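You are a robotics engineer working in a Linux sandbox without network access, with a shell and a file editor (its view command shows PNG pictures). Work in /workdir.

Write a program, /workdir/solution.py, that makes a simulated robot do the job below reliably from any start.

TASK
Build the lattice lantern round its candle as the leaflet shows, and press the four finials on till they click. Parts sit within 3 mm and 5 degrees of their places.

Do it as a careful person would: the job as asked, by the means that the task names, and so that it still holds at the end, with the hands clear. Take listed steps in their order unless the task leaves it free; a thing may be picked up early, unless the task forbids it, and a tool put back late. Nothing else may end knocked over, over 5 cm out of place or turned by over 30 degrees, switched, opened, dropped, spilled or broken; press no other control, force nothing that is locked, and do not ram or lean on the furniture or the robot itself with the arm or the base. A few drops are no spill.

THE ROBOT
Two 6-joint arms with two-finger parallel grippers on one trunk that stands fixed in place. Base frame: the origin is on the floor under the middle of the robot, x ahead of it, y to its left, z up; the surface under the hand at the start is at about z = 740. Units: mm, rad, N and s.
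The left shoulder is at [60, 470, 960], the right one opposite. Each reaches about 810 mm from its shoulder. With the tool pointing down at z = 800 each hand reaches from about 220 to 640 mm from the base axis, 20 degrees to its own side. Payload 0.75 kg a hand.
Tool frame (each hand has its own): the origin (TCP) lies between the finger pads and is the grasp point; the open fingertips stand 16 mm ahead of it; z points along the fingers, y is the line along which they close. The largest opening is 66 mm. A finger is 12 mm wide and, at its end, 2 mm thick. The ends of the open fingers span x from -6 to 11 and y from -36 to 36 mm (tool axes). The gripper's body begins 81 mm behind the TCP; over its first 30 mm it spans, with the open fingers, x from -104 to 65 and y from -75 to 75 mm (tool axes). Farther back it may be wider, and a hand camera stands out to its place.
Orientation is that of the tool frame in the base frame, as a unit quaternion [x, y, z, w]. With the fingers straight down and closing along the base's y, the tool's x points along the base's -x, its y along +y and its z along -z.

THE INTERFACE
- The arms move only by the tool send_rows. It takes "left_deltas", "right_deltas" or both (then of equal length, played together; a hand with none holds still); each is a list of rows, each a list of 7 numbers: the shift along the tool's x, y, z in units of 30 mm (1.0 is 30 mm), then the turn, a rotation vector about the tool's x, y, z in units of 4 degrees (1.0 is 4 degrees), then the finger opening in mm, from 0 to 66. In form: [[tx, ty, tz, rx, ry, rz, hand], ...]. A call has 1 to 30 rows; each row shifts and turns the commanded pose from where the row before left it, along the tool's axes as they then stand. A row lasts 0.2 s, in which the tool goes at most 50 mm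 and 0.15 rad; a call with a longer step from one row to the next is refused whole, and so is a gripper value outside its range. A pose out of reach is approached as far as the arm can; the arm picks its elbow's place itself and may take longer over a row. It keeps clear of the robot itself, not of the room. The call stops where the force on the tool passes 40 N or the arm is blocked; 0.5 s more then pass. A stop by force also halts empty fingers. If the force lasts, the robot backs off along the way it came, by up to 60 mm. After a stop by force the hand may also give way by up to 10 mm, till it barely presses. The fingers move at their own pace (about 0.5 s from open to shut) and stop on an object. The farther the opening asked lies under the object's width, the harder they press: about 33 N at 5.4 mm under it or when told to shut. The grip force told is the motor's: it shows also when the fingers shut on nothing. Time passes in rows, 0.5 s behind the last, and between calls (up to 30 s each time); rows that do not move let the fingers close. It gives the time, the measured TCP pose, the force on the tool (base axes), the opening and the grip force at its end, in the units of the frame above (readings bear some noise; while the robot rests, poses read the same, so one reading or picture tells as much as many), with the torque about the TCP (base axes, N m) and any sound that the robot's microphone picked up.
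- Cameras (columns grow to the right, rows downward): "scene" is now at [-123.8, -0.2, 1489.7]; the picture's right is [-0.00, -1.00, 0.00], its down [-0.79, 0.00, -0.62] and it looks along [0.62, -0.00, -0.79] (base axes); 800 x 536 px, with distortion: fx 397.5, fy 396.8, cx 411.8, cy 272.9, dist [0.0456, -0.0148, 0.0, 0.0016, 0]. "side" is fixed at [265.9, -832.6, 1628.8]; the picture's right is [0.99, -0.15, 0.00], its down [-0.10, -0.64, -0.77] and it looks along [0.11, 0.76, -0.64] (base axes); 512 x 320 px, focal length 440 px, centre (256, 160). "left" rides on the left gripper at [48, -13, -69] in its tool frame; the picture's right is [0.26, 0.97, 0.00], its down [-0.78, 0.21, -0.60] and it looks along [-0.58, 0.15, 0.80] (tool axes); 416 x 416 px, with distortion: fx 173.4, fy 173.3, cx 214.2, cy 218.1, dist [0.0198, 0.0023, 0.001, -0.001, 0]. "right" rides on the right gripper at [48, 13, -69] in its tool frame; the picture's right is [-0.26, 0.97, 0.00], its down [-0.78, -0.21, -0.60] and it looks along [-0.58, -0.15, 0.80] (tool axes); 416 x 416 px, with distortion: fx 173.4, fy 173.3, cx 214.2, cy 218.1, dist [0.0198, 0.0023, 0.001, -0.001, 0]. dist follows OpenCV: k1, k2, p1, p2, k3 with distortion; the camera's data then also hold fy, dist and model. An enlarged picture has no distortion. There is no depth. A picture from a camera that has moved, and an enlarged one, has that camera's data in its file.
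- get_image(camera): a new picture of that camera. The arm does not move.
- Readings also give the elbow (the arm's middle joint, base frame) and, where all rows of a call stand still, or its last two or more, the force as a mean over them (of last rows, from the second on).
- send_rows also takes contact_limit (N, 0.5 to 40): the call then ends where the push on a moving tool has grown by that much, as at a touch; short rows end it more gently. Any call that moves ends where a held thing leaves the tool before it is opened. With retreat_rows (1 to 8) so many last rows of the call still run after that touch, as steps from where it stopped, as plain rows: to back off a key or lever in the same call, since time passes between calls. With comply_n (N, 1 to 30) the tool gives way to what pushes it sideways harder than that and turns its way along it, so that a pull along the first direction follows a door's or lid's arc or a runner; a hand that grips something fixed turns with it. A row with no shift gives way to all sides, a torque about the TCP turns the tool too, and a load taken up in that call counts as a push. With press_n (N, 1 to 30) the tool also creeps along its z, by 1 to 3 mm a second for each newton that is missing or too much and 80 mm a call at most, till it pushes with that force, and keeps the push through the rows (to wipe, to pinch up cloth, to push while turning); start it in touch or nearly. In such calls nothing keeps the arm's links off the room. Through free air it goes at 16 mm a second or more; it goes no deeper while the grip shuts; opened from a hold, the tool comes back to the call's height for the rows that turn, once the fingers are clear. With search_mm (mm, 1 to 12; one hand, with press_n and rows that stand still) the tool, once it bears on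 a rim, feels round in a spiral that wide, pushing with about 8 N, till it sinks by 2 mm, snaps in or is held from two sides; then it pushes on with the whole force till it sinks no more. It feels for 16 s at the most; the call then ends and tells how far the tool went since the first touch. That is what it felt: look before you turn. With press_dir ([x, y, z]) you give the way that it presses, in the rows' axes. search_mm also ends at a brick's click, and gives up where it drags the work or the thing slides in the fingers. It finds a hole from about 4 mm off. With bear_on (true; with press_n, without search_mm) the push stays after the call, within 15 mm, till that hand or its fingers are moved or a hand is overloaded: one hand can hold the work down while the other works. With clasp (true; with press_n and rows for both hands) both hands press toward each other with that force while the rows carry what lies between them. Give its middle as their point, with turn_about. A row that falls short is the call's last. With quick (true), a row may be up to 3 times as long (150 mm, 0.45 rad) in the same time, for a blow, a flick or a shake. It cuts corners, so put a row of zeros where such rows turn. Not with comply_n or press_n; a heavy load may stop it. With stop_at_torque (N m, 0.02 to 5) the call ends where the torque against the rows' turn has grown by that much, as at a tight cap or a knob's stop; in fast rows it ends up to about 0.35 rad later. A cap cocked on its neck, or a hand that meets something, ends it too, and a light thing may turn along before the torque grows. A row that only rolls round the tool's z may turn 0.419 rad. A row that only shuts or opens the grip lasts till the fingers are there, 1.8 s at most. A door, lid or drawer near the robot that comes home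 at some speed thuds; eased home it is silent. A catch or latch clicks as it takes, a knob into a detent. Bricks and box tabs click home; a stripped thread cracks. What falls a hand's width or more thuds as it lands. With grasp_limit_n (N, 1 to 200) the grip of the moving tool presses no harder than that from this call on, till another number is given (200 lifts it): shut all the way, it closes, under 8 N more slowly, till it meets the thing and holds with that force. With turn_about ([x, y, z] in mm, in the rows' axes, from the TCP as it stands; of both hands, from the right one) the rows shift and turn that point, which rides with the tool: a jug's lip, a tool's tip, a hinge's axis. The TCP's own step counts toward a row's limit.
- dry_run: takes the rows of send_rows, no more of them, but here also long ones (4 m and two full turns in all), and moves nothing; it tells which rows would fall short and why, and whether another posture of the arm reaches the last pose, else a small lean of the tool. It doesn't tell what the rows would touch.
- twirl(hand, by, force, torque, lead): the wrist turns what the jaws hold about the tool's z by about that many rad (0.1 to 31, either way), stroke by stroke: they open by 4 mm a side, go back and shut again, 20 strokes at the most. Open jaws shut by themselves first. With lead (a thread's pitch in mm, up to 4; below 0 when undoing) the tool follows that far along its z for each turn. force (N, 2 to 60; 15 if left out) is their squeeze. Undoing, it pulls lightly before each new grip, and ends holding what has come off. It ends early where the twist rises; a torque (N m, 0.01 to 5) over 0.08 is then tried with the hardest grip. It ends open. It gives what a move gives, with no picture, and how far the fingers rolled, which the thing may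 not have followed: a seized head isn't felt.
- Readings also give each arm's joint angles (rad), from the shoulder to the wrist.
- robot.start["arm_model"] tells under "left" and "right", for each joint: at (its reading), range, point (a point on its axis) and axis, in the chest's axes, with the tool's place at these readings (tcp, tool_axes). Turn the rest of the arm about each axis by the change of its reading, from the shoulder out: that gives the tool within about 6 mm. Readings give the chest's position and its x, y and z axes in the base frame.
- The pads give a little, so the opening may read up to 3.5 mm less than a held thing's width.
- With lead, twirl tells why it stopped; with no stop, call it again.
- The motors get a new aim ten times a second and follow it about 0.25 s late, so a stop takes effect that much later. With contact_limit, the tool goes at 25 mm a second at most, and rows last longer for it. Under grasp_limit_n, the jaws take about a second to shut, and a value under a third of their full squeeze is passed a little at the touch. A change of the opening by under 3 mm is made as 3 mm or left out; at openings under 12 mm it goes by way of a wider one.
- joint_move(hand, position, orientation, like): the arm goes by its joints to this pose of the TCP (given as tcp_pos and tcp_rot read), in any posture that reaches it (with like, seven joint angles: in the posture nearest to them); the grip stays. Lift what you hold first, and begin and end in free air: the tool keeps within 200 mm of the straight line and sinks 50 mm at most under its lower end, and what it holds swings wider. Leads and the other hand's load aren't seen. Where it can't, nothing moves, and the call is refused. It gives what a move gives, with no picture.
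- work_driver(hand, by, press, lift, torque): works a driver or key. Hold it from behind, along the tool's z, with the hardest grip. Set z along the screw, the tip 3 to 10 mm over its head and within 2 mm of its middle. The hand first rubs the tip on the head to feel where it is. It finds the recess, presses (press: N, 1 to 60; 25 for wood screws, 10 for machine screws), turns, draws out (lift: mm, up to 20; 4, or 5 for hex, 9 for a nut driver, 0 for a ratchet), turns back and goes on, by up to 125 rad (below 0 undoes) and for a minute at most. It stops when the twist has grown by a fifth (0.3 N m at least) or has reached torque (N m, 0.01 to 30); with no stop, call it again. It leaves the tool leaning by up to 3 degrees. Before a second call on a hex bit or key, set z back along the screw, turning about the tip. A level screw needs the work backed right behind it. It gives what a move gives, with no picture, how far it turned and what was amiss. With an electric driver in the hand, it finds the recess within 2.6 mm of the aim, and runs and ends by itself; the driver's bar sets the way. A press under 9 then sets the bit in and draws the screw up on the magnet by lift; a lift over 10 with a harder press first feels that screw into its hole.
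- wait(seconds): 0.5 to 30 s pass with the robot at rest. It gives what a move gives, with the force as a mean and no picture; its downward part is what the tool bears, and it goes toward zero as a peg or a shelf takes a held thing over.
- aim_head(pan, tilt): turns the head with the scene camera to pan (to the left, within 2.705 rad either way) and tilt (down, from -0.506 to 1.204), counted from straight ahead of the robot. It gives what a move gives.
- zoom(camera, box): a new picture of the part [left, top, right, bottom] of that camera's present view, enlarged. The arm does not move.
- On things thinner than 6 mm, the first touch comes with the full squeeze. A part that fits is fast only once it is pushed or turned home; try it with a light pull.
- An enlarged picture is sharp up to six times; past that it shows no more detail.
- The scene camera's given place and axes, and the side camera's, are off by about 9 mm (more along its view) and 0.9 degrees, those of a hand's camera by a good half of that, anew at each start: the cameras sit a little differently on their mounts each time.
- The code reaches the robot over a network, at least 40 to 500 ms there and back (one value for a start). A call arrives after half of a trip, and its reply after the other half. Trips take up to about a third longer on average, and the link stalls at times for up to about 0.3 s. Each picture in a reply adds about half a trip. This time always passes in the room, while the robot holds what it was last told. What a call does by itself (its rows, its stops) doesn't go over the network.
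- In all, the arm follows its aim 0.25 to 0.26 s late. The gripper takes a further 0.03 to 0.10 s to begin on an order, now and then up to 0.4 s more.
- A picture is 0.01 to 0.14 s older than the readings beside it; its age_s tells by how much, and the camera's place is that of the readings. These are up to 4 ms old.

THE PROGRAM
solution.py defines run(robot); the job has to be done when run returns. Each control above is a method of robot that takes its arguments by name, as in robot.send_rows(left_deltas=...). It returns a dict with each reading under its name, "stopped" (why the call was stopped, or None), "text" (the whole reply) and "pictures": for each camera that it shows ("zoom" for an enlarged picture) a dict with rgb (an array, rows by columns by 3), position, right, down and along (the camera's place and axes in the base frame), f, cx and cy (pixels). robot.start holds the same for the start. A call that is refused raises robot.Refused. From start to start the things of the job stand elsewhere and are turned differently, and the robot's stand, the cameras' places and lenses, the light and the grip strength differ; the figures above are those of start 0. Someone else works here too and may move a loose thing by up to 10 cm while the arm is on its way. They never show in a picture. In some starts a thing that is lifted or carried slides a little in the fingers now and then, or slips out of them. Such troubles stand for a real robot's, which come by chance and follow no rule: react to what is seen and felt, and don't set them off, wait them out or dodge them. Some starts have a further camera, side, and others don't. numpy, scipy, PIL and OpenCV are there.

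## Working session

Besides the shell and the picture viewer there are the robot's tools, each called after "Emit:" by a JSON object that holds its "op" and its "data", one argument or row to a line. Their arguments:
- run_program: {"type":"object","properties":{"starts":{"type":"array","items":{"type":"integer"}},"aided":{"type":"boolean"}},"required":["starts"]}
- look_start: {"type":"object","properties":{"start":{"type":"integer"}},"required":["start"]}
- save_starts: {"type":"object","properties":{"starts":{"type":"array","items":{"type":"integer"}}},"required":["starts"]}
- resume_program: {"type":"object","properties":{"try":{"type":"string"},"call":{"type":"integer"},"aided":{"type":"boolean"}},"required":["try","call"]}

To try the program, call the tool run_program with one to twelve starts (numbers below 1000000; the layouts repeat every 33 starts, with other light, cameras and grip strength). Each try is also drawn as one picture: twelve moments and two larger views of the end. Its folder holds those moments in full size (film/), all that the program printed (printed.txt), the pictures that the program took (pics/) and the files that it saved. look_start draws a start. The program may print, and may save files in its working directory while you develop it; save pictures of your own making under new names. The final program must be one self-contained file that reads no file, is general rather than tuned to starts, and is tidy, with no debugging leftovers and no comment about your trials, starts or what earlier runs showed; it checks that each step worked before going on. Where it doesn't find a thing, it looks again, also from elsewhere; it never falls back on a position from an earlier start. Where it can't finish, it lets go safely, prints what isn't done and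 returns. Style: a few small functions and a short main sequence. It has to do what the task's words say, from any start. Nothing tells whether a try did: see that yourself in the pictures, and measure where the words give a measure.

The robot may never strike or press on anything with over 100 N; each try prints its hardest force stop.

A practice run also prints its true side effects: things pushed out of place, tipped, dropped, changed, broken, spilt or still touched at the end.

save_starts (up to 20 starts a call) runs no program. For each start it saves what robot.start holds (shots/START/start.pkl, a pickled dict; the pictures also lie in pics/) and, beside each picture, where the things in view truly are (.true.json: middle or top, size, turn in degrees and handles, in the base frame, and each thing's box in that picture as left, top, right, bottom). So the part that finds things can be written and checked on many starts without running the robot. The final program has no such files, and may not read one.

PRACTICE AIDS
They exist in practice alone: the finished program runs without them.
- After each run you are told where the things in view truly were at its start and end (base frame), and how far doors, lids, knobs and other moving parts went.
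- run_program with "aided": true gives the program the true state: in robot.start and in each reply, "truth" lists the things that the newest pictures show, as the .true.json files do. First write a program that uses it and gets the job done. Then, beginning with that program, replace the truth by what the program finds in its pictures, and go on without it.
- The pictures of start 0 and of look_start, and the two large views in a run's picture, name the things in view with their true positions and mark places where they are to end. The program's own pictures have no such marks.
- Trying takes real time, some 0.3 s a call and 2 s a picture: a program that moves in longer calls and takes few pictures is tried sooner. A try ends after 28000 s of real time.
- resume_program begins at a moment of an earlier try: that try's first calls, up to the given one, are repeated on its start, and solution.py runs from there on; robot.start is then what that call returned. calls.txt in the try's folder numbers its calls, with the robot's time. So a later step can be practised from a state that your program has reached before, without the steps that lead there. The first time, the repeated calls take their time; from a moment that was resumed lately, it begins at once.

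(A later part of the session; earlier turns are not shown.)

```bash
cd /workdir; cat src/45_bench.py src/50_arm.py
```

```text
# ---------------------------------------------------------------- what is on the bench

class Trouble(Exception):
    """A step did not work out."""


class Stuck(Trouble):
    """A part has gone most of the way into its place, and is best let go of there."""


def resting(count, span, *attitudes):
    """Poses on the table at the origin: each attitude at so many headings."""
    return [shift(z=TABLE) @ turn("z", span * k / count) @ attitude
            for attitude in attitudes or [np.eye(4)] for k in range(count)]


def lying(radius, length):
    return shift(z=radius) @ turn("y", QUARTER) @ shift(z=-length / 2)


UPRIGHT = resting(1, 0)
FALLEN_POST = [lying(10, 130) @ roll for roll in SQUARE]
# How the parts may lie on the table: as they are laid out, and after a fall.
RESTS = {CROWN: [resting(18, QUARTER, shift(z=6))],
         GRILLE: [resting(12, QUARTER)],
         SOCKET: [UPRIGHT],
         CANDLE: [UPRIGHT, resting(24, 4 * QUARTER, lying(18.5, 50))],
         FINIAL: [resting(24, 4 * QUARTER, lying(9, 25)), UPRIGHT],
         POST: [resting(48, 4 * QUARTER, *FALLEN_POST)],
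         PANE: [resting(48, 4 * QUARTER, lying(2.5, 129) @ SQUARE[1])]}
PUT_DOWN = {GRILLE: UPRIGHT, SOCKET: UPRIGHT, CANDLE: UPRIGHT, CROWN: resting(3, QUARTER),
            FINIAL: UPRIGHT + resting(8, 4 * QUARTER, lying(9, 25))}
ON_TABLE, PROPPED = spread(3, 3, 1, 0.6, 0.6, 5), spread(3, 3, 4, 3, 3, 3)  # the crown lies on laths
IN_SEAT = spread(1, 1, 7, 2, 2, 1.5)
FOUND = 0.42  # the share of a thing's edges that has to show


def corners_of(placed):
    return np.vstack([apply(where, hull) for shape, where in placed for hull in shape.hulls])


def middle_of(placed):
    corners = corners_of(placed)
    return (corners.min(0) + corners.max(0)) / 2


def moved(move, placed):
    return [(shape, move @ where) for shape, where in placed]


class Thing:
    def __init__(self, shape, where, state="loose"):
        self.shape, self.pose, self.state = shape, where, state  # fixed, racked, loose, held, put or built


class Bench:
    """The things on the table, in the frame of the head camera, levelled to the table top."""

    def __init__(self, robot):
        self.robot, self.things, self.cells = robot, [], GRID.reshape(-1, 3)
        robot.aim_head(pan=0.0, tilt=0.9)
        self.wide = View(robot.get_image(camera="scene")["pictures"]["scene"])

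    def all(self, *kinds):
        """The things that have one of these shapes or states."""
        return [thing for thing in self.things if thing.shape in kinds or thing.state in kinds]

    def placed(self, *left_out):
        return [(thing.shape, thing.pose) for thing in self.things
                if thing not in left_out and thing.state not in ("held", *left_out)]

    def free_seats(self, shape):
        built = [thing.pose for thing in self.all(shape) if thing.state == "built"]
        return [seat for seat in self.base.pose @ np.array(SEATS[shape])
                if all(apart(seat, where)[0] > 20 for where in built)]

    def slots(self, shape):
        """The ways in which a part can stand in its rack."""
        rack, slots = RACKS.get(shape, (None, []))
        return [self.all(rack)[0].pose @ slot @ twist for slot in slots for twist in SQUARE[:4 if shape is POST else 1]]

    def shows(self, points, *left_out):
        """Which of these points no thing hides from the head camera."""
        return in_sight(self.wide.pose[:3, 3], points, self.placed(*left_out))

    def view(self, points, margin=10):
        """The head camera's picture of these points."""
        pixels = self.wide.project(points)
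        size = np.array(self.wide.image.shape[1::-1])
        half = size * np.clip(((np.ptp(pixels, axis=0) / 2 + margin) / size).max(), 1 / 12, 1 / 2)
        middle = np.clip((pixels.min(0) + pixels.max(0)) / 2, half, size - half)
        box = [int(v) for v in (*(middle - half), *(middle + half))]
        view = View(self.robot.zoom(camera="scene", box=box)["pictures"]["zoom"])
        view.pose = self.wide.pose
        return view

    def overview(self):
        return self.view(self.cells + [0, 0, TABLE], 4)

    def search(self, eye, overview, body, rests, sigma, known):
        """The pose of a body that an overview shows and a closer picture by the same eye bears out, or None."""
        for poses in itertools.islice(likely_places(overview, body, rests, known, self.cells), 4):
            view = eye.view(corners_of(moved(poses[0], body)))
            pivot = pose(middle_of(moved(poses[0], body)), overview.pose[:3, :3] if sigma[2] > 9 else np.eye(3))
            fits = [(*match([view], moved(where, body), pivot, sigma, known), where) for where in poses]
            move, quality, _, where = max(fits, key=lambda fit: fit[1])
            colours = likeness(view, moved(move @ where, body), known)
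            trace("search", body[0][0].name, (move @ where)[:3, 3], quality, colours)
            if quality > FOUND and colours > 0.58:
                return move @ where
        return None

    def level(self, overview, standing):
        """Corrects the camera's height and tilt so that these things stand flat on the table."""
        places = np.array([thing.pose[:3, 3] for thing in standing])
        middle = self.wide.pose[:3, 3]
        weight, pull = inv(np.diag([15.0, DEG, DEG]) ** 2), np.zeros(3)
        for thing, place in zip(standing, places):
            x, y, _ = place - middle
            effect = np.array([[1, y, -x], [0, 1, 0], [0, 0, 1]])
            trust = effect.T @ np.diag([0.7, 0.2 * DEG, 0.2 * DEG] ** np.array(-2.0))
            weight += trust @ effect
            pull += trust @ [TABLE - place[2], thing.pose[1, 2], -thing.pose[0, 2]]
        move = pose(middle) @ from_twist(np.r_[0, 0, np.linalg.solve(weight, pull), 0]) @ pose(-middle)
        self.wide.pose = overview.pose = move @ self.wide.pose
        for thing in self.things:
            thing.pose = move @ thing.pose

    def find_fixtures(self):
        """Finds the racks with their parts, the base, the table's edges and the leaflet."""
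        overview, standing = self.overview(), []
        racks = [(rack, [(part, slot) for slot in slots], UPRIGHT) for part, (rack, slots) in RACKS.items()]
        for shape, parts, rests in [*racks, (BASE, [], resting(18, QUARTER))]:
            where = self.search(self, overview, [(shape, np.eye(4)), *parts], rests, spread(3, 3, 15, 1, 1, 2),
                                self.placed())
            if where is None:
                raise Trouble(f"the {shape.name} was not found")
            standing.append(Thing(shape, where, "fixed" if parts else "built"))
            self.things += [standing[-1]] + [Thing(part, where @ slot, "racked") for part, slot in parts]
            self.level(overview, standing)
        self.base = standing[-1]
        self.find_edges(overview)
        self.find_leaflet()

    def find_edges(self, overview):
        """The table's near and side edges, from the bare top in front of the racks."""
        bare = sample(overview, colour_map(overview, "table"), GRID + [0, 0, TABLE]) > 0.5
        x, y = GRID[:, 0, 0], GRID[0, :, 1]
        racks = np.array([rack.pose[:2, 3] for rack in self.all(POST_RACK, PANE_RACK)])
        between = (y > racks[:, 1].min()) & (y < racks[:, 1].max())
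        rows = np.flatnonzero((bare[:, between].mean(1) < 0.3) & (x < racks[:, 0].min() - 30))
        front = x[rows.max() + 1] if len(rows) else x[0]
        off = bare[(x > front) & (x < front + 200)].mean(0) < 0.12
        right = np.max(y, where=off & (y < racks[:, 1].min() - 90), initial=y[0])
        left = np.min(y, where=off & (y > racks[:, 1].max() + 90), initial=y[-1])
        trace("edges", front - racks[:, 0].min(), right, left)
        self.low, self.high = np.array([front, right]), np.array([racks[:, 0].max() + 300, left])
        self.cells = self.cells[((self.cells[:, :2] > self.low - 9) & (self.cells[:, :2] < self.high + 30)).all(1)]

    def find_leaflet(self):
        behind = self.cells[self.cells[:, 0] > self.high[0] - 80]
        view = self.view(np.vstack([behind + [0, 0, TABLE], behind + [80, 0, TABLE + 310]]))
        rests = [shift(z=TABLE) @ turn("z", angle * DEG - QUARTER) @ turn("x", 75 * DEG) for angle in range(-12, 13, 3)]
        for poses in likely_places(view, [(LEAFLET, np.eye(4))], rests, self.placed(), behind):
            self.leaflet = poses[0]
            trace("leaflet", self.leaflet[:2, 3] - self.all(POST_RACK)[0].pose[:2, 3], heading(self.leaflet) / DEG + 90)
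            return
        raise Trouble("the leaflet was not found")

    def refit(self, things, sigma, view=None, enough=FOUND):
        """The move that lays these things onto a picture, by default a close one; None if they are not there."""
        body, known = [(thing.shape, thing.pose) for thing in things], self.placed(*things)
        close = view is None
        view = view or self.view(corners_of(body))
        move, quality, _ = refine(view, body, pose(middle_of(body)), sigma, known)
        if close or quality < 0.5: trace("refit", close, things[0].shape.name, quality, to_twist(inv(pose(middle_of(body))) @ move @ pose(middle_of(body))) / spread(1, 1, 1, 1, 1, 1))
        if close: snap("refit", view, moved(move, body), known)
        return move if quality > enough else None

    def follow_lantern(self, overview):
        """Measures where the lantern stands, and searches for it if it has been moved."""
        built, sigma = self.all("built"), spread(3, 3, 0.3, 0.1, 0.1, 3)
        move = self.refit(built, sigma)
        if move is None:
            body = [(thing.shape.unpainted(), inv(self.base.pose) @ thing.pose) for thing in built]
            rests = resting(20, QUARTER, turn("z", heading(self.base.pose) - QUARTER / 2))
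            where = self.search(self, overview, body, rests, sigma, self.placed("built", "put", "loose"))
            if where is None:
                raise Trouble("the lantern was not found")
            move = where @ inv(self.base.pose)
        for thing in built + [thing for thing in self.all("put") if self.seats(thing)]:
            thing.pose = move @ thing.pose

    def seats(self, thing):
        """Whether a part sits upright at one of the free seats."""
        return thing.pose[2, 2] > np.cos(4 * DEG) and any(
            apart(seat, thing.pose)[0] < 2.6 for seat in self.free_seats(thing.shape))

    def survey(self):
        """Checks where everything is, and searches for what is gone or has not been seen yet."""
        overview = self.overview()
        self.follow_lantern(overview)
        for thing in self.all("put", "loose", "racked"):
            if self.shows(apply(thing.pose, thing.shape.points), thing).mean() > 0.3 or thing.state == "put":
                self.check(thing, overview)
        self.search_missing(self, overview)
        trace("built", *[f"{t.shape.name[:3]}:{self.shows(apply(t.pose, t.shape.points), t).mean():.1f}/{match([overview], [(t.shape, t.pose)], t.pose, SLIGHT, self.placed(t))[1]:.2f}" for t in self.all("built")])

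    def check(self, thing, overview):
        """Follows a thing that has shifted, counts one as built that sits right, and forgets one that is gone."""
        if thing.state != "put":
            move = self.refit([thing], ON_TABLE, overview)
            if move is not None and apart(thing.pose, move @ thing.pose)[0] < 3:
                return
        seated = self.seats(thing)
        sigma = IN_SEAT if seated else PROPPED if thing.shape is CROWN else ON_TABLE
        move = self.refit([thing], sigma, enough=0.25 if seated and thing.shape is FINIAL else FOUND)
        if move is None:
            self.things.remove(thing)
            return
        before, thing.pose, thing.state = thing.pose, move @ thing.pose, "loose"
        if seated and self.seats(thing) and thing.shape is not FINIAL:
            thing.pose, thing.state = before, "built"
        for slot, twin in itertools.product(self.slots(thing.shape), SQUARE[:3:2] if thing.shape is PANE else SQUARE[:1]):
            distance, angle = apart(slot @ twin, thing.pose)
            if distance < 5 and angle < 8 * DEG:
                thing.pose, thing.state = slot, "racked"

    def search_missing(self, eye, overview, cover=()):
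        for shape, choices in RESTS.items():
            for rests in choices:
                while len(self.all(shape)) < len(SEATS[shape]):
                    where = self.search(eye, overview, [(shape, np.eye(4))], rests,
                                        PROPPED if shape is CROWN else ON_TABLE, [*self.placed(), *cover])
                    if where is None:
                        break
                    self.things.append(Thing(shape, where))


# ---------------------------------------------------------------- an arm

UPPER_ARM, FOREARM, HAND = np.array([59.55, 0, 300]), 300.0, 199.8
LOWEST = np.array([-2.0, -1.7, 0.52, -2.6, 0.15, -2.95])  # the joint ranges in which the arm moves well
HIGHEST = np.array([2.0, 1.19, 2.9, 2.6, 2.1, 2.95])
LEVERS = np.array([550, 550, 400, 250, 300, 100])  # about how far a joint moves a held part, per rad
PLAY = np.array([5, 13, 6.5, 3, 2, 5]) * 1e-3  # about how far friction leaves a joint behind its aim
SCATTER = np.array([1, 2, 4, 2.3, 4, 2.3]) * 1e-3  # how closely a joint comes to rest there
FOREARM_SHAPE = Shape().block(38, -30, FOREARM)
STIFFNESS = np.array([110, 330, 330, 55, 105, 25]) * 1e3  # N mm per rad


def hand_spheres(opening, sign):
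    """Spheres (x, y, z, radius) that cover the hand, in its own frame."""
    spheres = []
    for z, side in itertools.product((15, 12, 8, 3, -4, -12, -21, -31, -41, -50), (-1, 1)):
        radius = min(1 + 0.165 * (16 - z), 8.5)
        half = min(5 + 0.33 * (16 - z), 22) - radius
        spheres += [(1 + x, side * (opening / 2 + 0.085 * (16 - z) + radius), z, radius) for x in (-half, 0, half)]
    spheres += [(x, y, -68, 14) for x in (-9, 9) for y in range(-56, 57, 14)]
    spheres += [(x, y, z, 20) for x in (-8, 8) for y in (-18, 18) for z in (-92, -115)]
    spheres += [(x, y, -104, 21) for x in (-45, -68, -86) for y in (-7, 7)]
    spheres += [(49, 13 * sign, -68, 14), (30, 13 * sign, -68, 8)]
    return np.array(spheres + [(0, 0, z, 34) for z in (-145, -170, -200)])


class Arm:
    """Kinematics with what has been learnt of this arm's errors, and moves that allow for its friction."""

    def __init__(self, robot, side):
        self.robot, self.side, self.sign = robot, side, -1 if side == "left" else 1
        self.shoulder = np.array([60.0, -470.0 * self.sign, 960.0])
        self.errors = np.zeros(15)  # of the joints' zeros, the shoulder's place and the camera's mount
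        self.read(robot.start)
        self.lens = View(robot.start["pictures"][side])
        self.mount = inv(self.nominal(self.q)) @ self.lens.pose
        self.opening = min(self.width, 66.0)
        self.play, self.clicked, self.other, self.load, self.mishaps = PLAY.copy(), False, None, None, []
        self.lose_aim()

    def links(self, q):
        q = np.moveaxis(q * [self.sign, 1, 1, self.sign, 1, self.sign], -1, 0)
        elbow = pose(self.shoulder) @ turn("z", q[0]) @ turn("y", q[1]) @ pose(UPPER_ARM) @ turn("y", q[2])
        wrist = elbow @ shift(z=FOREARM) @ turn("z", q[3]) @ turn("y", q[4]) @ turn("z", q[5])
        return elbow, wrist @ shift(z=HAND)

    def nominal(self, q):
        return self.links(q)[1]

    def tool(self, q=None, errors=None):
        errors = self.errors if errors is None else errors
        return pose(errors[6:9]) @ self.nominal((self.q if q is None else q) + errors[:6])

    def camera(self, q=None, errors=None):
        return self.tool(q, errors) @ self.mount @ from_twist((self.errors if errors is None else errors)[9:])

    def joints_for(self, tool):
        """The joint readings that give a tool pose, or an array of them; a stretched elbow if out of reach."""
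        wrist = tool[..., :3, 3] - HAND * tool[..., :3, 2] - self.shoulder - self.errors[6:9]
        x, y, z = np.moveaxis(wrist, -1, 0)
        length, crook = np.linalg.norm(UPPER_ARM), np.arctan2(UPPER_ARM[0], UPPER_ARM[2])
        bend = np.arccos(np.clip((x * x + y * y + z * z - length ** 2 - FOREARM ** 2) / (2 * length * FOREARM), -1, 1))
        waist = np.arctan2(y, x)
        lift = np.arctan2(np.hypot(x, y), z) - np.arctan2(FOREARM * np.sin(bend), length + FOREARM * np.cos(bend))
        m = turn("y", -lift - bend) @ turn("z", -waist) @ tool
        q = np.stack([waist, lift - crook, bend + crook, np.arctan2(m[..., 1, 2], m[..., 0, 2]),
                      np.arccos(np.clip(m[..., 2, 2], -1, 1)), np.arctan2(m[..., 2, 1], -m[..., 2, 0])], -1)
        return q * [self.sign, 1, 1, self.sign, 1, self.sign] - self.errors[:6]

    def locate(self, told, doubt):
        """Corrects the joint readings, which are so doubtful, by a reading of the tool's pose."""
        back, noise = inv(self.nominal(self.q)), np.array([0.1] * 3 + [1e-3] * 3)
        rates = np.array([to_twist(back @ m) for m in self.nominal(self.q + 1e-5 * np.eye(6))]).T / 1e-5 / noise[:, None]
        self.q = self.q + np.linalg.solve(rates.T @ rates + np.eye(6) / doubt ** 2,
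                                          rates.T @ (to_twist(back @ told) / noise))

    def read(self, reply):
        self.q = np.delete(np.array(reply[self.side + "_joint angles"], float), 2)
        self.width, self.reply = reply[self.side + "_grip_width"], reply
        self.locate(pose(reply[self.side + "_tcp_pos"], Rotation.from_quat(reply[self.side + "_tcp_rot"]).as_matrix()), 6e-4)

    def send(self, aims):
        """One row for each aim."""
        poses = self.nominal(np.vstack([self.aim, *aims]))
        units = np.array([30.0] * 3 + [4 * DEG] * 3)
        rows = [[*map(float, to_twist(step) / units), float(self.opening)] for step in inv(poses[:-1]) @ poses[1:]]
        for first in range(0, len(rows), 30):
            self.read(self.robot.send_rows(**{self.side + "_deltas": rows[first:first + 30]}))
            heard = self.reply["text"].partition("heard:")[2].partition("\n")[0]
            self.clicked |= "snap" in heard or "click" in heard
            trace("HEARD", heard) if heard else None
            if self.reply["stopped"]:
                self.lose_aim()
                raise Trouble(self.reply["stopped"])
        self.aim = np.array(aims[-1])

    def lose_aim(self):
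        self.aim = self.q.copy()
        self.doubt = np.array([np.diag([8e-3, 0.2 * play]) ** 2 for play in PLAY])

    def follow(self, path, speed=30.0, free=True):
        """Runs smoothly from where the arm is through these joint poses, at up to so many mm a row.

        Each joint is led by its play. In free air, what the joints did improves the estimate of it."""
        path = np.vstack([self.q, path])
        steps = np.array([apart(a, b) for a, b in zip(self.nominal(path[:-1]), self.nominal(path[1:]))])
        length = np.r_[0, np.cumsum(np.maximum(steps[:, 0] / speed, steps[:, 1] / min(0.11, speed / 200)) + 1e-9)]
        calls = int(length[-1] / 17) + 1
        rows = int(length[-1] * 1.57 / calls) + 4 if calls == 1 else 30
        eased = (np.arange(calls)[:, None] + np.sin(np.arange(1, rows + 1) / rows * QUARTER) ** 2).ravel() / calls
        wanted = np.array([np.interp(eased * length[-1], length, q) for q in path.T]).T
        travel = np.ptp(path, axis=0)
        ways = np.sign(np.diff(np.vstack([path[0], wanted]), axis=0)) * np.minimum(travel / SCATTER, 1)
        leads = itertools.accumulate(ways * self.play, lambda a, b: 0.4 * a + 0.6 * b, initial=self.aim - self.q)
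        self.send(wanted + list(leads)[1:])
        trace("   FORCE", self.reply[self.side + "_force"]) if free and np.linalg.norm(self.reply[self.side + "_force"]) > 6 else None
        if free:
            self.learn_play(ways[-1], travel)

    def learn_play(self, way, travel):
        """A Kalman filter on each moved joint's aim and play."""
        for j in np.flatnonzero((abs(way) == 1) | (PLAY < 1.7 * SCATTER)):
            self.doubt[j] += np.diag([0.02 * travel[j] + 4e-4, 0.01 * PLAY[j]]) ** 2
            surprise, effect = self.q[j] - self.aim[j] + way[j] * self.play[j], np.array([1, -way[j]])
            gain = self.doubt[j] @ effect / (effect @ self.doubt[j] @ effect + SCATTER[j] ** 2)
            self.doubt[j] -= np.outer(gain, effect @ self.doubt[j])
            self.aim[j] += gain[0] * surprise
            self.play[j] = np.clip(self.play[j] + gain[1] * surprise, 0.3 * PLAY[j], 2.5 * PLAY[j])

    def line(self, tool, speed=15.0, free=True):
        """Moves the tool straight to a pose."""
        start = self.tool()
        twist = to_twist(inv(start) @ tool)
        count = int(np.linalg.norm(twist[:3]) / 5 + np.linalg.norm(twist[3:]) / 0.05) + 1
        path = self.joints_for(np.array([start @ from_twist(twist * (k + 1) / count) for k in range(count)]))
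        if path[:, 2].min() < 0.35 or abs(np.diff(np.vstack([self.q, path]), axis=0)).max() > 0.5:
            raise Trouble("a pose is out of reach")
        self.follow(path, speed, free)

    def settle(self, tool, tip=(0, 0, 0), within=(0.8, 0.8, 1.5)):
        """Corrects the pose until a point that rides with the tool is where it should be."""
        for attempt in range(6):
            miss = apply(self.tool(), tip) - apply(tool, tip)
            trace("   settle", miss)
            if (abs(miss) < within).all():
                return
            if attempt and np.linalg.norm(miss) > 7:
                raise Trouble(f"the {self.side} hand is held back")
            self.line(tool, 5.0)

    def press(self, tool, tip, force):
        """Aims each joint so far past a tool pose that a point pushes straight down with this force."""
        q = self.joints_for(tool)
        heights = apply(self.nominal(q + 1e-5 * np.eye(7, 6)), [tip])[:, 0, 2]
        lead = force * (heights[6] - heights[:6]) / 1e-5 / STIFFNESS
        aim = q + lead + self.play * np.tanh(3 * lead / self.play)
        self.send([*np.linspace(self.aim, aim, 6)[1:], aim])

    def grip(self, opening):
        self.opening = float(np.clip(opening, 0, 66))
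        self.send([self.aim] * 3)

    def relax(self):
        """Takes the load off the joints, so that the hand neither creeps on nor jumps when it opens."""
        self.send([*np.linspace(self.aim, self.q, 4)[1:], self.q])

    def view(self, points=None, margin=8):
        """The hand camera's picture of these points, or of all that it sees."""
        self.lens.pose, size = self.camera(), np.array(self.lens.image.shape[1::-1])
        pixels = np.clip([[0, 0], size] if points is None else self.lens.project(points), 8, size - 8)
        half = np.clip(np.ptp(pixels, axis=0).max() / 2 + margin, size[0] / 12, size[0] / 2)
        middle = np.clip((pixels.min(0) + pixels.max(0)) / 2, half, size - half)
        box = [int(v) for v in (*(middle - half), *(middle + half))]
        view = View(self.robot.zoom(camera=self.side, box=box)["pictures"]["zoom"])
        trace("   creep", to_twist(inv(self.nominal(self.q) @ self.mount) @ view.pose) / spread(1, 1, 1, 1, 1, 1))
        self.locate(view.pose @ inv(self.mount), 0.02)  # the joints creep while the arm rests
        view.pose = self.camera()
        return view

    def body(self):
        """The shapes and poses of hand and forearm."""
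        elbow = pose(self.errors[6:9]) @ self.links(self.q + self.errors[:6])[0]
        return [(hand_shape(self.width), self.tool()), (FOREARM_SHAPE, elbow)]

    def holding(self):
        return [(self.load.shape, self.tool() @ self.load.hold)] if self.load else []

    def spheres(self, q, *openings):
        """Centres and radii of spheres that cover hand and forearm, for an array of joint poses."""
        elbow, tool = (pose(self.errors[6:9]) @ link for link in self.links(q + self.errors[:6]))
        hand = np.unique(np.vstack([hand_spheres(opening, self.sign) for opening in openings]), axis=0)
        forearm = apply(elbow, [(0, 0, z) for z in range(60, 280, 40)])
        return np.concatenate([apply(tool, hand[:, :3]), forearm], -2), np.r_[hand[:, 3], [38] * 6]
```

```bash
cd /workdir; cat src/60_room.py src/65_plan.py
```

```text
# ---------------------------------------------------------------- moving about without touching

def obstacles(bench, *left_out):
    """The things, with the table, the robot's deck, the leaflet behind and what stands on the next table."""
    room = (Shape().block(2000, TABLE - 100, TABLE).block((200, 700), TABLE, 845)
            .block((600, 300), TABLE, TABLE + 45, (600, bench.high[1] + 335)))
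    return [*bench.placed(*left_out), (room, np.eye(4)), (LEAFLET, bench.leaflet @ shift(z=5))]


def clearance(centres, radii, placed):
    """For each set of spheres, its distance from the nearest thing, up to 30 mm."""
    gaps = np.full(centres.shape[:-1], 30.0)
    for shape, where in placed:
        corners = corners_of([(shape, where)])
        near = ((centres > corners.min(0) - 68) & (centres < corners.max(0) + 68)).all(-1)
        gaps[near] = np.minimum(gaps[near], shape.distance(apply(inv(where), centres[near]))
                                - np.broadcast_to(radii, gaps.shape)[near])
    return gaps.min(-1)


def slack(q):
    """How far joint poses are inside the ranges."""
    return np.minimum(q - LOWEST, HIGHEST - q).min(-1)


def route(arm, goal, placed):
    """Joint poses from the arm's to the goal that keep it and its load clear, also of the other arm."""
    def gaps_along(path):
        gaps = clearance(*arm.spheres(path, max(arm.width, 1)), placed)
        if arm.load:
            points = np.vstack([arm.load.shape.points[::3], *arm.load.shape.hulls])
            gaps = np.minimum(gaps, clearance(apply(arm.tool(path) @ arm.load.hold, points), 0, placed))
        return gaps

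    placed, ends = [*placed, *arm.other.body(), *arm.other.holding()], np.array([arm.q, goal])
    allowed = np.minimum(gaps_along(ends), 20) - 1
    rng = np.random.default_rng(0)
    raises = rng.uniform((-0.15, -0.9, -0.1, 0, -0.4, 0), (0.15, -0.2, 0.6, 0, 0.2, 0), (200, 2, 6))
    raises *= np.maximum(rng.uniform(-0.2, 1, (200, 2, 1)), 0)
    best = (-np.inf, 0, None)
    for raised in sorted(raises, key=lambda option: abs(option).sum()):
        vias = np.vstack([arm.q, np.clip(ends + raised, np.minimum(LOWEST, ends), np.maximum(HIGHEST, ends)), goal])
        path = np.vstack([np.linspace(a, b, int((abs(b - a) * LEVERS).max() / 10) + 2)[1:]
                          for a, b in zip(vias, vias[1:])])
        gaps, from_ends = gaps_along(path), (abs(path[:, None] - ends) * LEVERS).max(2)
        spare = (gaps - np.minimum((allowed + 0.2 * from_ends).min(1), 19)).min()
        if spare > best[0]:
            best = (spare, gaps.min(), path)
        if spare >= 0:
            break
    if best[0] < 0: trace("   route", best[0], best[1], allowed)
    if best[1] < min(allowed.min() - 2, 4):
        raise Trouble("there is no clear way")
    return best[2]


def travel(arm, tool, placed):
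    arm.follow(route(arm, arm.joints_for(tool), placed), 25 if arm.load else 35)


def parked(arm):
    return shift(240, -540 * arm.sign, 1080) @ turn("y", np.pi)


def park(arm, bench):
    if apart(arm.tool(), parked(arm))[0] > 60:
        travel(arm, parked(arm), obstacles(bench))


def clear_the_view(arm):
    """Folds the arm aside before anything is known about the table: up first, then round."""
    goal = arm.joints_for(parked(arm))
    above = np.r_[arm.q[0], goal[1:]]
    arm.follow(np.vstack([np.linspace(arm.q, above, 20), np.linspace(above, goal, 20)]))


# ---------------------------------------------------------------- learning an arm's errors

PRIOR = np.r_[[0.035] * 6, 15, 15, 6, 3, 3, 3, [0.5 * DEG] * 3]


def camera_rates(arm, q):
    back = inv(arm.camera(q))
    return np.array([to_twist(back @ arm.camera(q, arm.errors + step)) for step in np.diag(PRIOR) * 1e-3]).T * 1e3


def lookouts(arm, targets, distances, placed, count=500, tilt=1.0, ahead=-15):
    """Joint poses in which the hand camera sees one of the targets, well clear of everything."""
    rng = np.random.default_rng(1)
    tools = (turn("z", rng.uniform(-np.pi, np.pi, count)) @ turn("y", np.pi - rng.uniform(0, tilt, count))
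             @ turn("z", rng.uniform(-np.pi, np.pi, count)))
    aims = tools[:, :3, 2] * rng.uniform(*distances, (count, 1)) + ahead * tools[:, :3, 0]
    tools[:, :3, 3] = np.array(targets)[rng.integers(len(targets), size=count)] - aims
    q = arm.joints_for(tools)
    q = q[(slack(q) > 0.05) & (abs(q[:, 3]) < 1.5)]
    return q[clearance(*arm.spheres(q, 66), placed) > 29]


def fit_errors(arm, looks, expected):
    """Fits the arm's errors to (joints, camera pose, weight) looks; gives their information and each misfit."""
    for _ in range(3):
        known, pull, misfits = np.eye(15), (expected - arm.errors) / PRIOR, []
        for q, seen, weight in looks:
            rate, miss = camera_rates(arm, q), to_twist(inv(arm.camera(q)) @ seen)
            known += rate.T @ weight @ rate
            pull += rate.T @ weight @ miss
            misfits.append(miss @ weight @ miss)
        arm.errors = arm.errors + PRIOR * np.linalg.solve(known, pull)
    return known, misfits


def calibrate(arm, bench):
    """Looks at the racks and the base from several sides, and fits the arm's errors to what it saw."""
    marks = bench.placed("loose")
    targets = [middle_of([mark]) for mark in marks if mark[0] in (BASE, POST_RACK, PANE_RACK)]
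    options = list(lookouts(arm, targets, (180, 230), obstacles(bench), 1200))[:120]
    rates = [camera_rates(arm, q) for q in options]
    floor, expected = np.diag(spread(0.4, 0.4, 0.4, 0.12, 0.12, 0.12) ** 2), arm.errors
    known, looks = np.eye(15), []
    for _ in range(20):
        gains = [np.linalg.slogdet(known + r.T @ inv(floor) @ r)[1] - abs(q - arm.q).sum() / 2
                 for q, r in zip(options, rates)]
        goal, _ = options.pop(np.argmax(gains)), rates.pop(np.argmax(gains))
        travel(arm, arm.tool(goal), obstacles(bench))
        view, rate = arm.view(), camera_rates(arm, arm.q)
        sigma = np.sqrt(np.diag(rate @ inv(known) @ rate.T + 4 * floor))
        cover = [*arm.body(), *bench.placed("fixed", "racked", "built")]
        move, quality, information = max((match([view], marks, view.pose, sigma * scale, cover) for scale in (1, 2)),
                                         key=lambda fit: fit[1])
        trace("calib", arm.q, quality, to_twist(inv(view.pose) @ move @ view.pose) / spread(1, 1, 1, 1, 1, 1))
        if quality > 0.45:
            looks.append((arm.q, inv(move) @ view.pose, inv(inv(information + np.diag(sigma ** -2)) + floor)))
            known, misfits = fit_errors(arm, looks, expected)
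            while len(looks) > 3 and max(misfits) > 40:
                trace("   outlier", np.array(misfits))
                del looks[np.argmax(misfits)]
                known, misfits = fit_errors(arm, looks, expected)
        if len(looks) == 7:
            trace("errors", arm.errors / PRIOR, np.array(misfits))
            return
    raise Trouble(f"the {arm.side} hand's camera could not be matched to the table")


# ---------------------------------------------------------------- choosing hand, grip and place

def pinches(spots, yaws, tilts, beyond=5.0):
    """Tool poses in a part's frame whose fingertips reach so far beyond a spot on it."""
    return np.array([yaw @ pose(spot) @ turn("y", np.pi - tilt * DEG) @ shift(z=beyond - 16)
                     for yaw in yaws for spot in spots for tilt in tilts])


class Handling:
    """How a part is held: the turns that leave it the same, its grips, its width between the fingers,
    their room to either side, and how deep it goes into its place."""

    def __init__(self, twins, grips, width, room, depth, best_tilt=10):
        self.twins, self.grips, self.width, self.opening, self.depth = twins, grips, width, width + 2 * room, depth
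        self.costs = ((np.arccos(-grips[:, 2, 2]) / DEG - best_tilt) / 45) ** 2 + (apply(grips, [(0, 0, 11)])[:, 0, 0] / 35) ** 2


HANDLING = {
    BASE: Handling(SQUARE, np.vstack([pinches([(0, 0, 22.7 + 5 * np.sin(tilt * DEG))], ROUND[:6], [tilt], 0)
                                      for tilt in range(0, 61, 10)]), 58, 4, 0),
    SOCKET: Handling(ROUND, pinches([(0, 0, 15)], ROUND[:1], range(0, 61, 10)), 48, 8, 6),
    CANDLE: Handling(ROUND, pinches([(0, 0, 37)], ROUND[:1], range(0, 71, 10)), 37, 9, 19),
    POST: Handling(SQUARE[:1], pinches([(0, 0, 112)], SQUARE, range(0, 61, 5)), 20, 7, 15),
    PANE: Handling(SQUARE[::2], pinches([(x, 0, 124) for x in (-12, 0, 12)], SQUARE[:1], range(0, 49, 4)), 5, 7, 130),
    CROWN: Handling(SQUARE, pinches([(x, y, 8) for x in (-15, 0, 15) for y in (-53, 53)], SQUARE[:1],
                                    range(0, 51, 10), 4.0), 34, 8, 25),
    GRILLE: Handling(SQUARE, pinches([(0, 0, 28)], ROUND[:6], range(0, 61, 10)), 20, 8, 6),
    FINIAL: Handling(ROUND, np.vstack([pinches([(0, 0, 10)], ROUND[:1], range(20, 141, 10), 3.0),
                                       pinches([(0, 0, 10)], ROUND[:1], range(80, 141, 15), 3.0) @ SQUARE[2]]),
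                     18, 7, 11, 50)}
STAND_OFF = 40.0
LIFT = 42.0
REGRASP = 2.0  # the cost of putting a part down and taking it anew


def grip_costs(arms, how, where, rise, *groups):
    """For each arm, twin and grip on a part at this pose: what it costs to get there, to back off and
    to rise from there, and then what each group of obstacles adds."""
    tools = where @ how.twins[:, None] @ how.grips
    tools = np.array([tools, tools @ shift(z=-15), tools @ shift(z=-STAND_OFF),
                      shift(z=min(rise, 20)) @ tools, shift(z=rise) @ tools])
    costs = np.zeros((1 + len(groups), len(arms), *tools.shape[1:3]))
    for k, arm in enumerate(arms):
        q = arm.joints_for(tools)
        spare = slack(q).min(0)
        able = (spare > 0) & (np.ptp(q, axis=0).max(-1) < 1.0)
        costs[0, k] = np.where(able, 12 * np.maximum(0.45 - spare, 0) ** 2 + how.costs / 2, np.inf)
        for tool in arm.mishaps:
            costs[0, k] += np.exp(-np.square((tools[0] - tool) * [3, 3, 3, 1 / 40]).sum((-2, -1)))
        if groups and able.any():
            spheres = arm.spheres(q[:, able], how.width, how.opening)
            for cost, placed in zip(costs[1:, k], groups):
                gap = clearance(*spheres, placed).min(0)
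                cost[able] = np.where(gap > 1, (np.maximum(9 - gap, 0) / 7) ** 2, np.inf)
    return costs


class Move:
    """The cheapest way to take a thing and to put it at a goal with one grip."""

    def __init__(self, arms, thing, how, goal, taking, putting):
        costs = taking.min(1) + putting.min(1)
        a, g = np.unravel_index(costs.argmin(), costs.shape)
        first, last = how.twins[taking[a, :, g].argmin()], how.twins[putting[a, :, g].argmin()]
        self.arm, self.thing, self.how, self.cost = arms[a], thing, how, costs[a, g]
        self.grip, self.goal = first @ how.grips[g], goal @ last @ inv(first)


def spare_places(bench, shape, keep_free):
    """Where a part can be put down: in its rack, or on the bare table near the robot."""
    if shape in RACKS:
        return bench.slots(shape)
    radius = np.linalg.norm(corners_of([(shape, np.eye(4))])[:, :2], axis=1).max()
    cells = GRID[::5, ::5].reshape(-1, 3) + [0, 0, TABLE + 8]
    cells = cells[((cells[:, :2] > bench.low + radius + 20) & (cells[:, :2] < bench.high - radius - 20)).all(1)]
    gaps = np.min([other.distance(apply(inv(where), cells)) for other, where in [*bench.placed(), *keep_free]], 0)
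    reach = np.hypot(cells[:, 0] - 60, abs(cells[:, 1]) - 470)
    merit = np.where((gaps > radius + 15) & bench.shows(cells),
                     np.minimum(gaps - radius, 55) - abs(reach - 420) / 6, -np.inf)
    places = []
    while merit.max() > -np.inf and len(places) < 5:
        places.append(shift(*cells[merit.argmax(), :2]))
        merit[np.linalg.norm(cells - cells[merit.argmax()], axis=1) < 70] = -np.inf
    return [place @ rest for place in places for rest in PUT_DOWN[shape]]


def awkward_move(bench, arms, finial, places):
    """Fetches a finial that lies too far off for the usual grips, with the best of many skewed ones."""
    rng, count, placed = np.random.default_rng(0), 20000, obstacles(bench, finial)
    lean, skew, tilt = rng.uniform((-15, -33, 45), (15, 33, 135), (count, 3)).T * DEG
    grips = turn("z", lean) @ turn("x", skew) @ turn("y", tilt) @ shift(z=-14) @ SQUARE[2 * rng.integers(2, size=count)]
    grips[:, 2, 3] += rng.uniform(6, 15, count)
    costs = grip_costs(arms, Handling(ROUND[:1], grips, 18, 6, 0, 90), finial.pose, LIFT, placed).sum(0)
    best = np.argsort(costs.min((0, 1)))[:40]
    how = Handling(ROUND[:1], grips[best], 18, 6, 0, 90)
    return min((Move(arms, finial, how, place, costs[..., best], grip_costs(arms, how, place, LIFT, placed).sum(0))
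                for place in places), key=lambda move: move.cost)


def next_move(bench, arms, parts, seats, keep_free=()):
    """The first move of the cheapest order in which like parts get to their seats, directly or by way of
    a spare place. With something to keep free, it is the move to a spare place."""
    shape, places = parts[0].shape, [part.pose for part in parts] + seats
    how, starts, ends = HANDLING[shape], frozenset(range(len(parts))), frozenset(range(len(parts), len(places)))
    groups = [obstacles(bench, *parts)] + [[(shape, place)] for place in places]
    places += spare_places(bench, shape, keep_free)

    @functools.lru_cache(None)
    def costs_at(k):
        return grip_costs(arms, how, places[k], how.depth + 12 if k in ends else LIFT, *groups)

    @functools.lru_cache(None)
    def among(k, others):
        taken = any(np.linalg.norm((places[k] - places[i])[:3, 3]) < 15 for i in others)
        return costs_at(k)[[0, 1] + [2 + i for i in others]].sum(0) + (np.inf if taken else 0)

    @functools.lru_cache(None)
    def leg(i, j, others):
        return (among(i, others).min(1) + among(j, others).min(1)).min()

    @functools.lru_cache(None)
    def cheapest(filled):
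        orders = []
        for i, j in itertools.product(filled & starts, ends - filled):
            others = filled - {i}
            ways = [(np.inf if keep_free else leg(i, j, others), j)]
            if ways[0][0] > REGRASP + 1:
                ways += [(leg(i, k, others) + min(leg(k, j, others), 20 if keep_free else np.inf) + REGRASP, k)
                         for k in range(len(groups) - 1, len(places))]
            cost, first = min(ways)
            orders.append((min(cost, 50 + len(filled & starts)) + cheapest(others | {j})[0], i, first))
        return min(orders, default=(0,))

    total, i, j = cheapest(starts)
    move = Move(arms, parts[i], how, places[j], among(i, starts - {i}), among(j, starts - {i}))
    trace("plan", shape.name, total, i, j - len(parts), move.cost, move.arm.side, np.arccos(-move.grip[2, 2]) / DEG)
    if move.cost == np.inf and shape is FINIAL:
        move = awkward_move(bench, arms, parts[i], places[len(groups) - 1:])
    if move.cost == np.inf:
        raise Trouble(f"no hand can move the {shape.name}")
    return move


def slide_path(start, goal):
    angle, way = heading(goal @ inv(start)), (goal - start)[:3, 3] * [1, 1, 0]
    return [pose(start[:3, 3] + share * way) @ turn("z", share * angle) @ pose(axes=start[:3, :3])
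            for share in np.linspace(0, 1, 12)]


def gap_to_base(path, thing):
    points = apply(inv(np.array(path)), apply(thing.pose, thing.shape.points))
    return BASE.distance(points * [1, 1, 0] + [0, 0, 9]).min()


def in_the_way(bench, path):
    """The loose things that the base would touch on this path, or that no hand could get at beside the lantern."""
    return [thing for thing in bench.all("loose") if gap_to_base(path, thing) < 8
            or gap_to_base(path[-1:], thing) < {FINIAL: 50, GRILLE: 25}.get(thing.shape, 12)]


def rate_sites(bench, arms):
    """Sites for the base between the racks, each with the cost of putting in posts and panes there."""
    racks = bench.all(POST_RACK, PANE_RACK)
    middle = np.mean([rack.pose[1, 3] for rack in racks]) + 20
    for x, y, angle in itertools.product((95, 115, 135), range(-40, 41, 20), np.arange(6) * 15 * DEG):
        site, total = shift(bench.low[0] + x, middle + y, TABLE) @ turn("z", angle), 0
        if any(gap_to_base([site], rack) < 8 for rack in racks):
            continue
        for shape, groups in ((POST, []), (PANE, [[(POST, site @ seat) for seat in SEATS[POST]]])):
            how, starts = HANDLING[shape], [thing.pose for thing in bench.all(shape)] + bench.slots(shape)
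            takings, puttings = (np.array([grip_costs(arms, how, where, rise, *groups).sum(0).min(1) for where in places])
                                 for places, rise in ((starts, LIFT), (site @ np.array(SEATS[shape]), how.depth + 12)))
            direct = np.minimum((takings[:, None] + puttings).min((2, 3)), 50)
            costs = np.minimum(direct[:4], direct.min(0) + 2 * REGRASP)
            total += costs[linear_sum_assignment(costs)].sum()
        yield total, site


def choose_site(bench, arms, sites):
    """The move that brings the base to the best of the rated sites that it can be slid to."""
    start, how, options = bench.base.pose, HANDLING[BASE], []
    for total, site in sites:
        site = min(site @ SQUARE, key=lambda twin: apart(start, twin)[1])
        path = slide_path(start, site)
        if all(gap_to_base(path, rack) > 2 for rack in bench.all(POST_RACK, PANE_RACK)):
            options.append((total + 0.7 * len(in_the_way(bench, path)), path[-1]))
    for total, site in sorted(options, key=lambda option: option[0]):
        both = sum(grip_costs(arms, how, where, 5, obstacles(bench, bench.base, "loose")).sum(0) for where in (start, site))
        if both.min() < np.inf:
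            trace("site", total, site[:2, 3], heading(site) / DEG % 90, both.min())
            return Move(arms, bench.base, how, site, both, both)
    raise Trouble("the base cannot be brought within reach")
```

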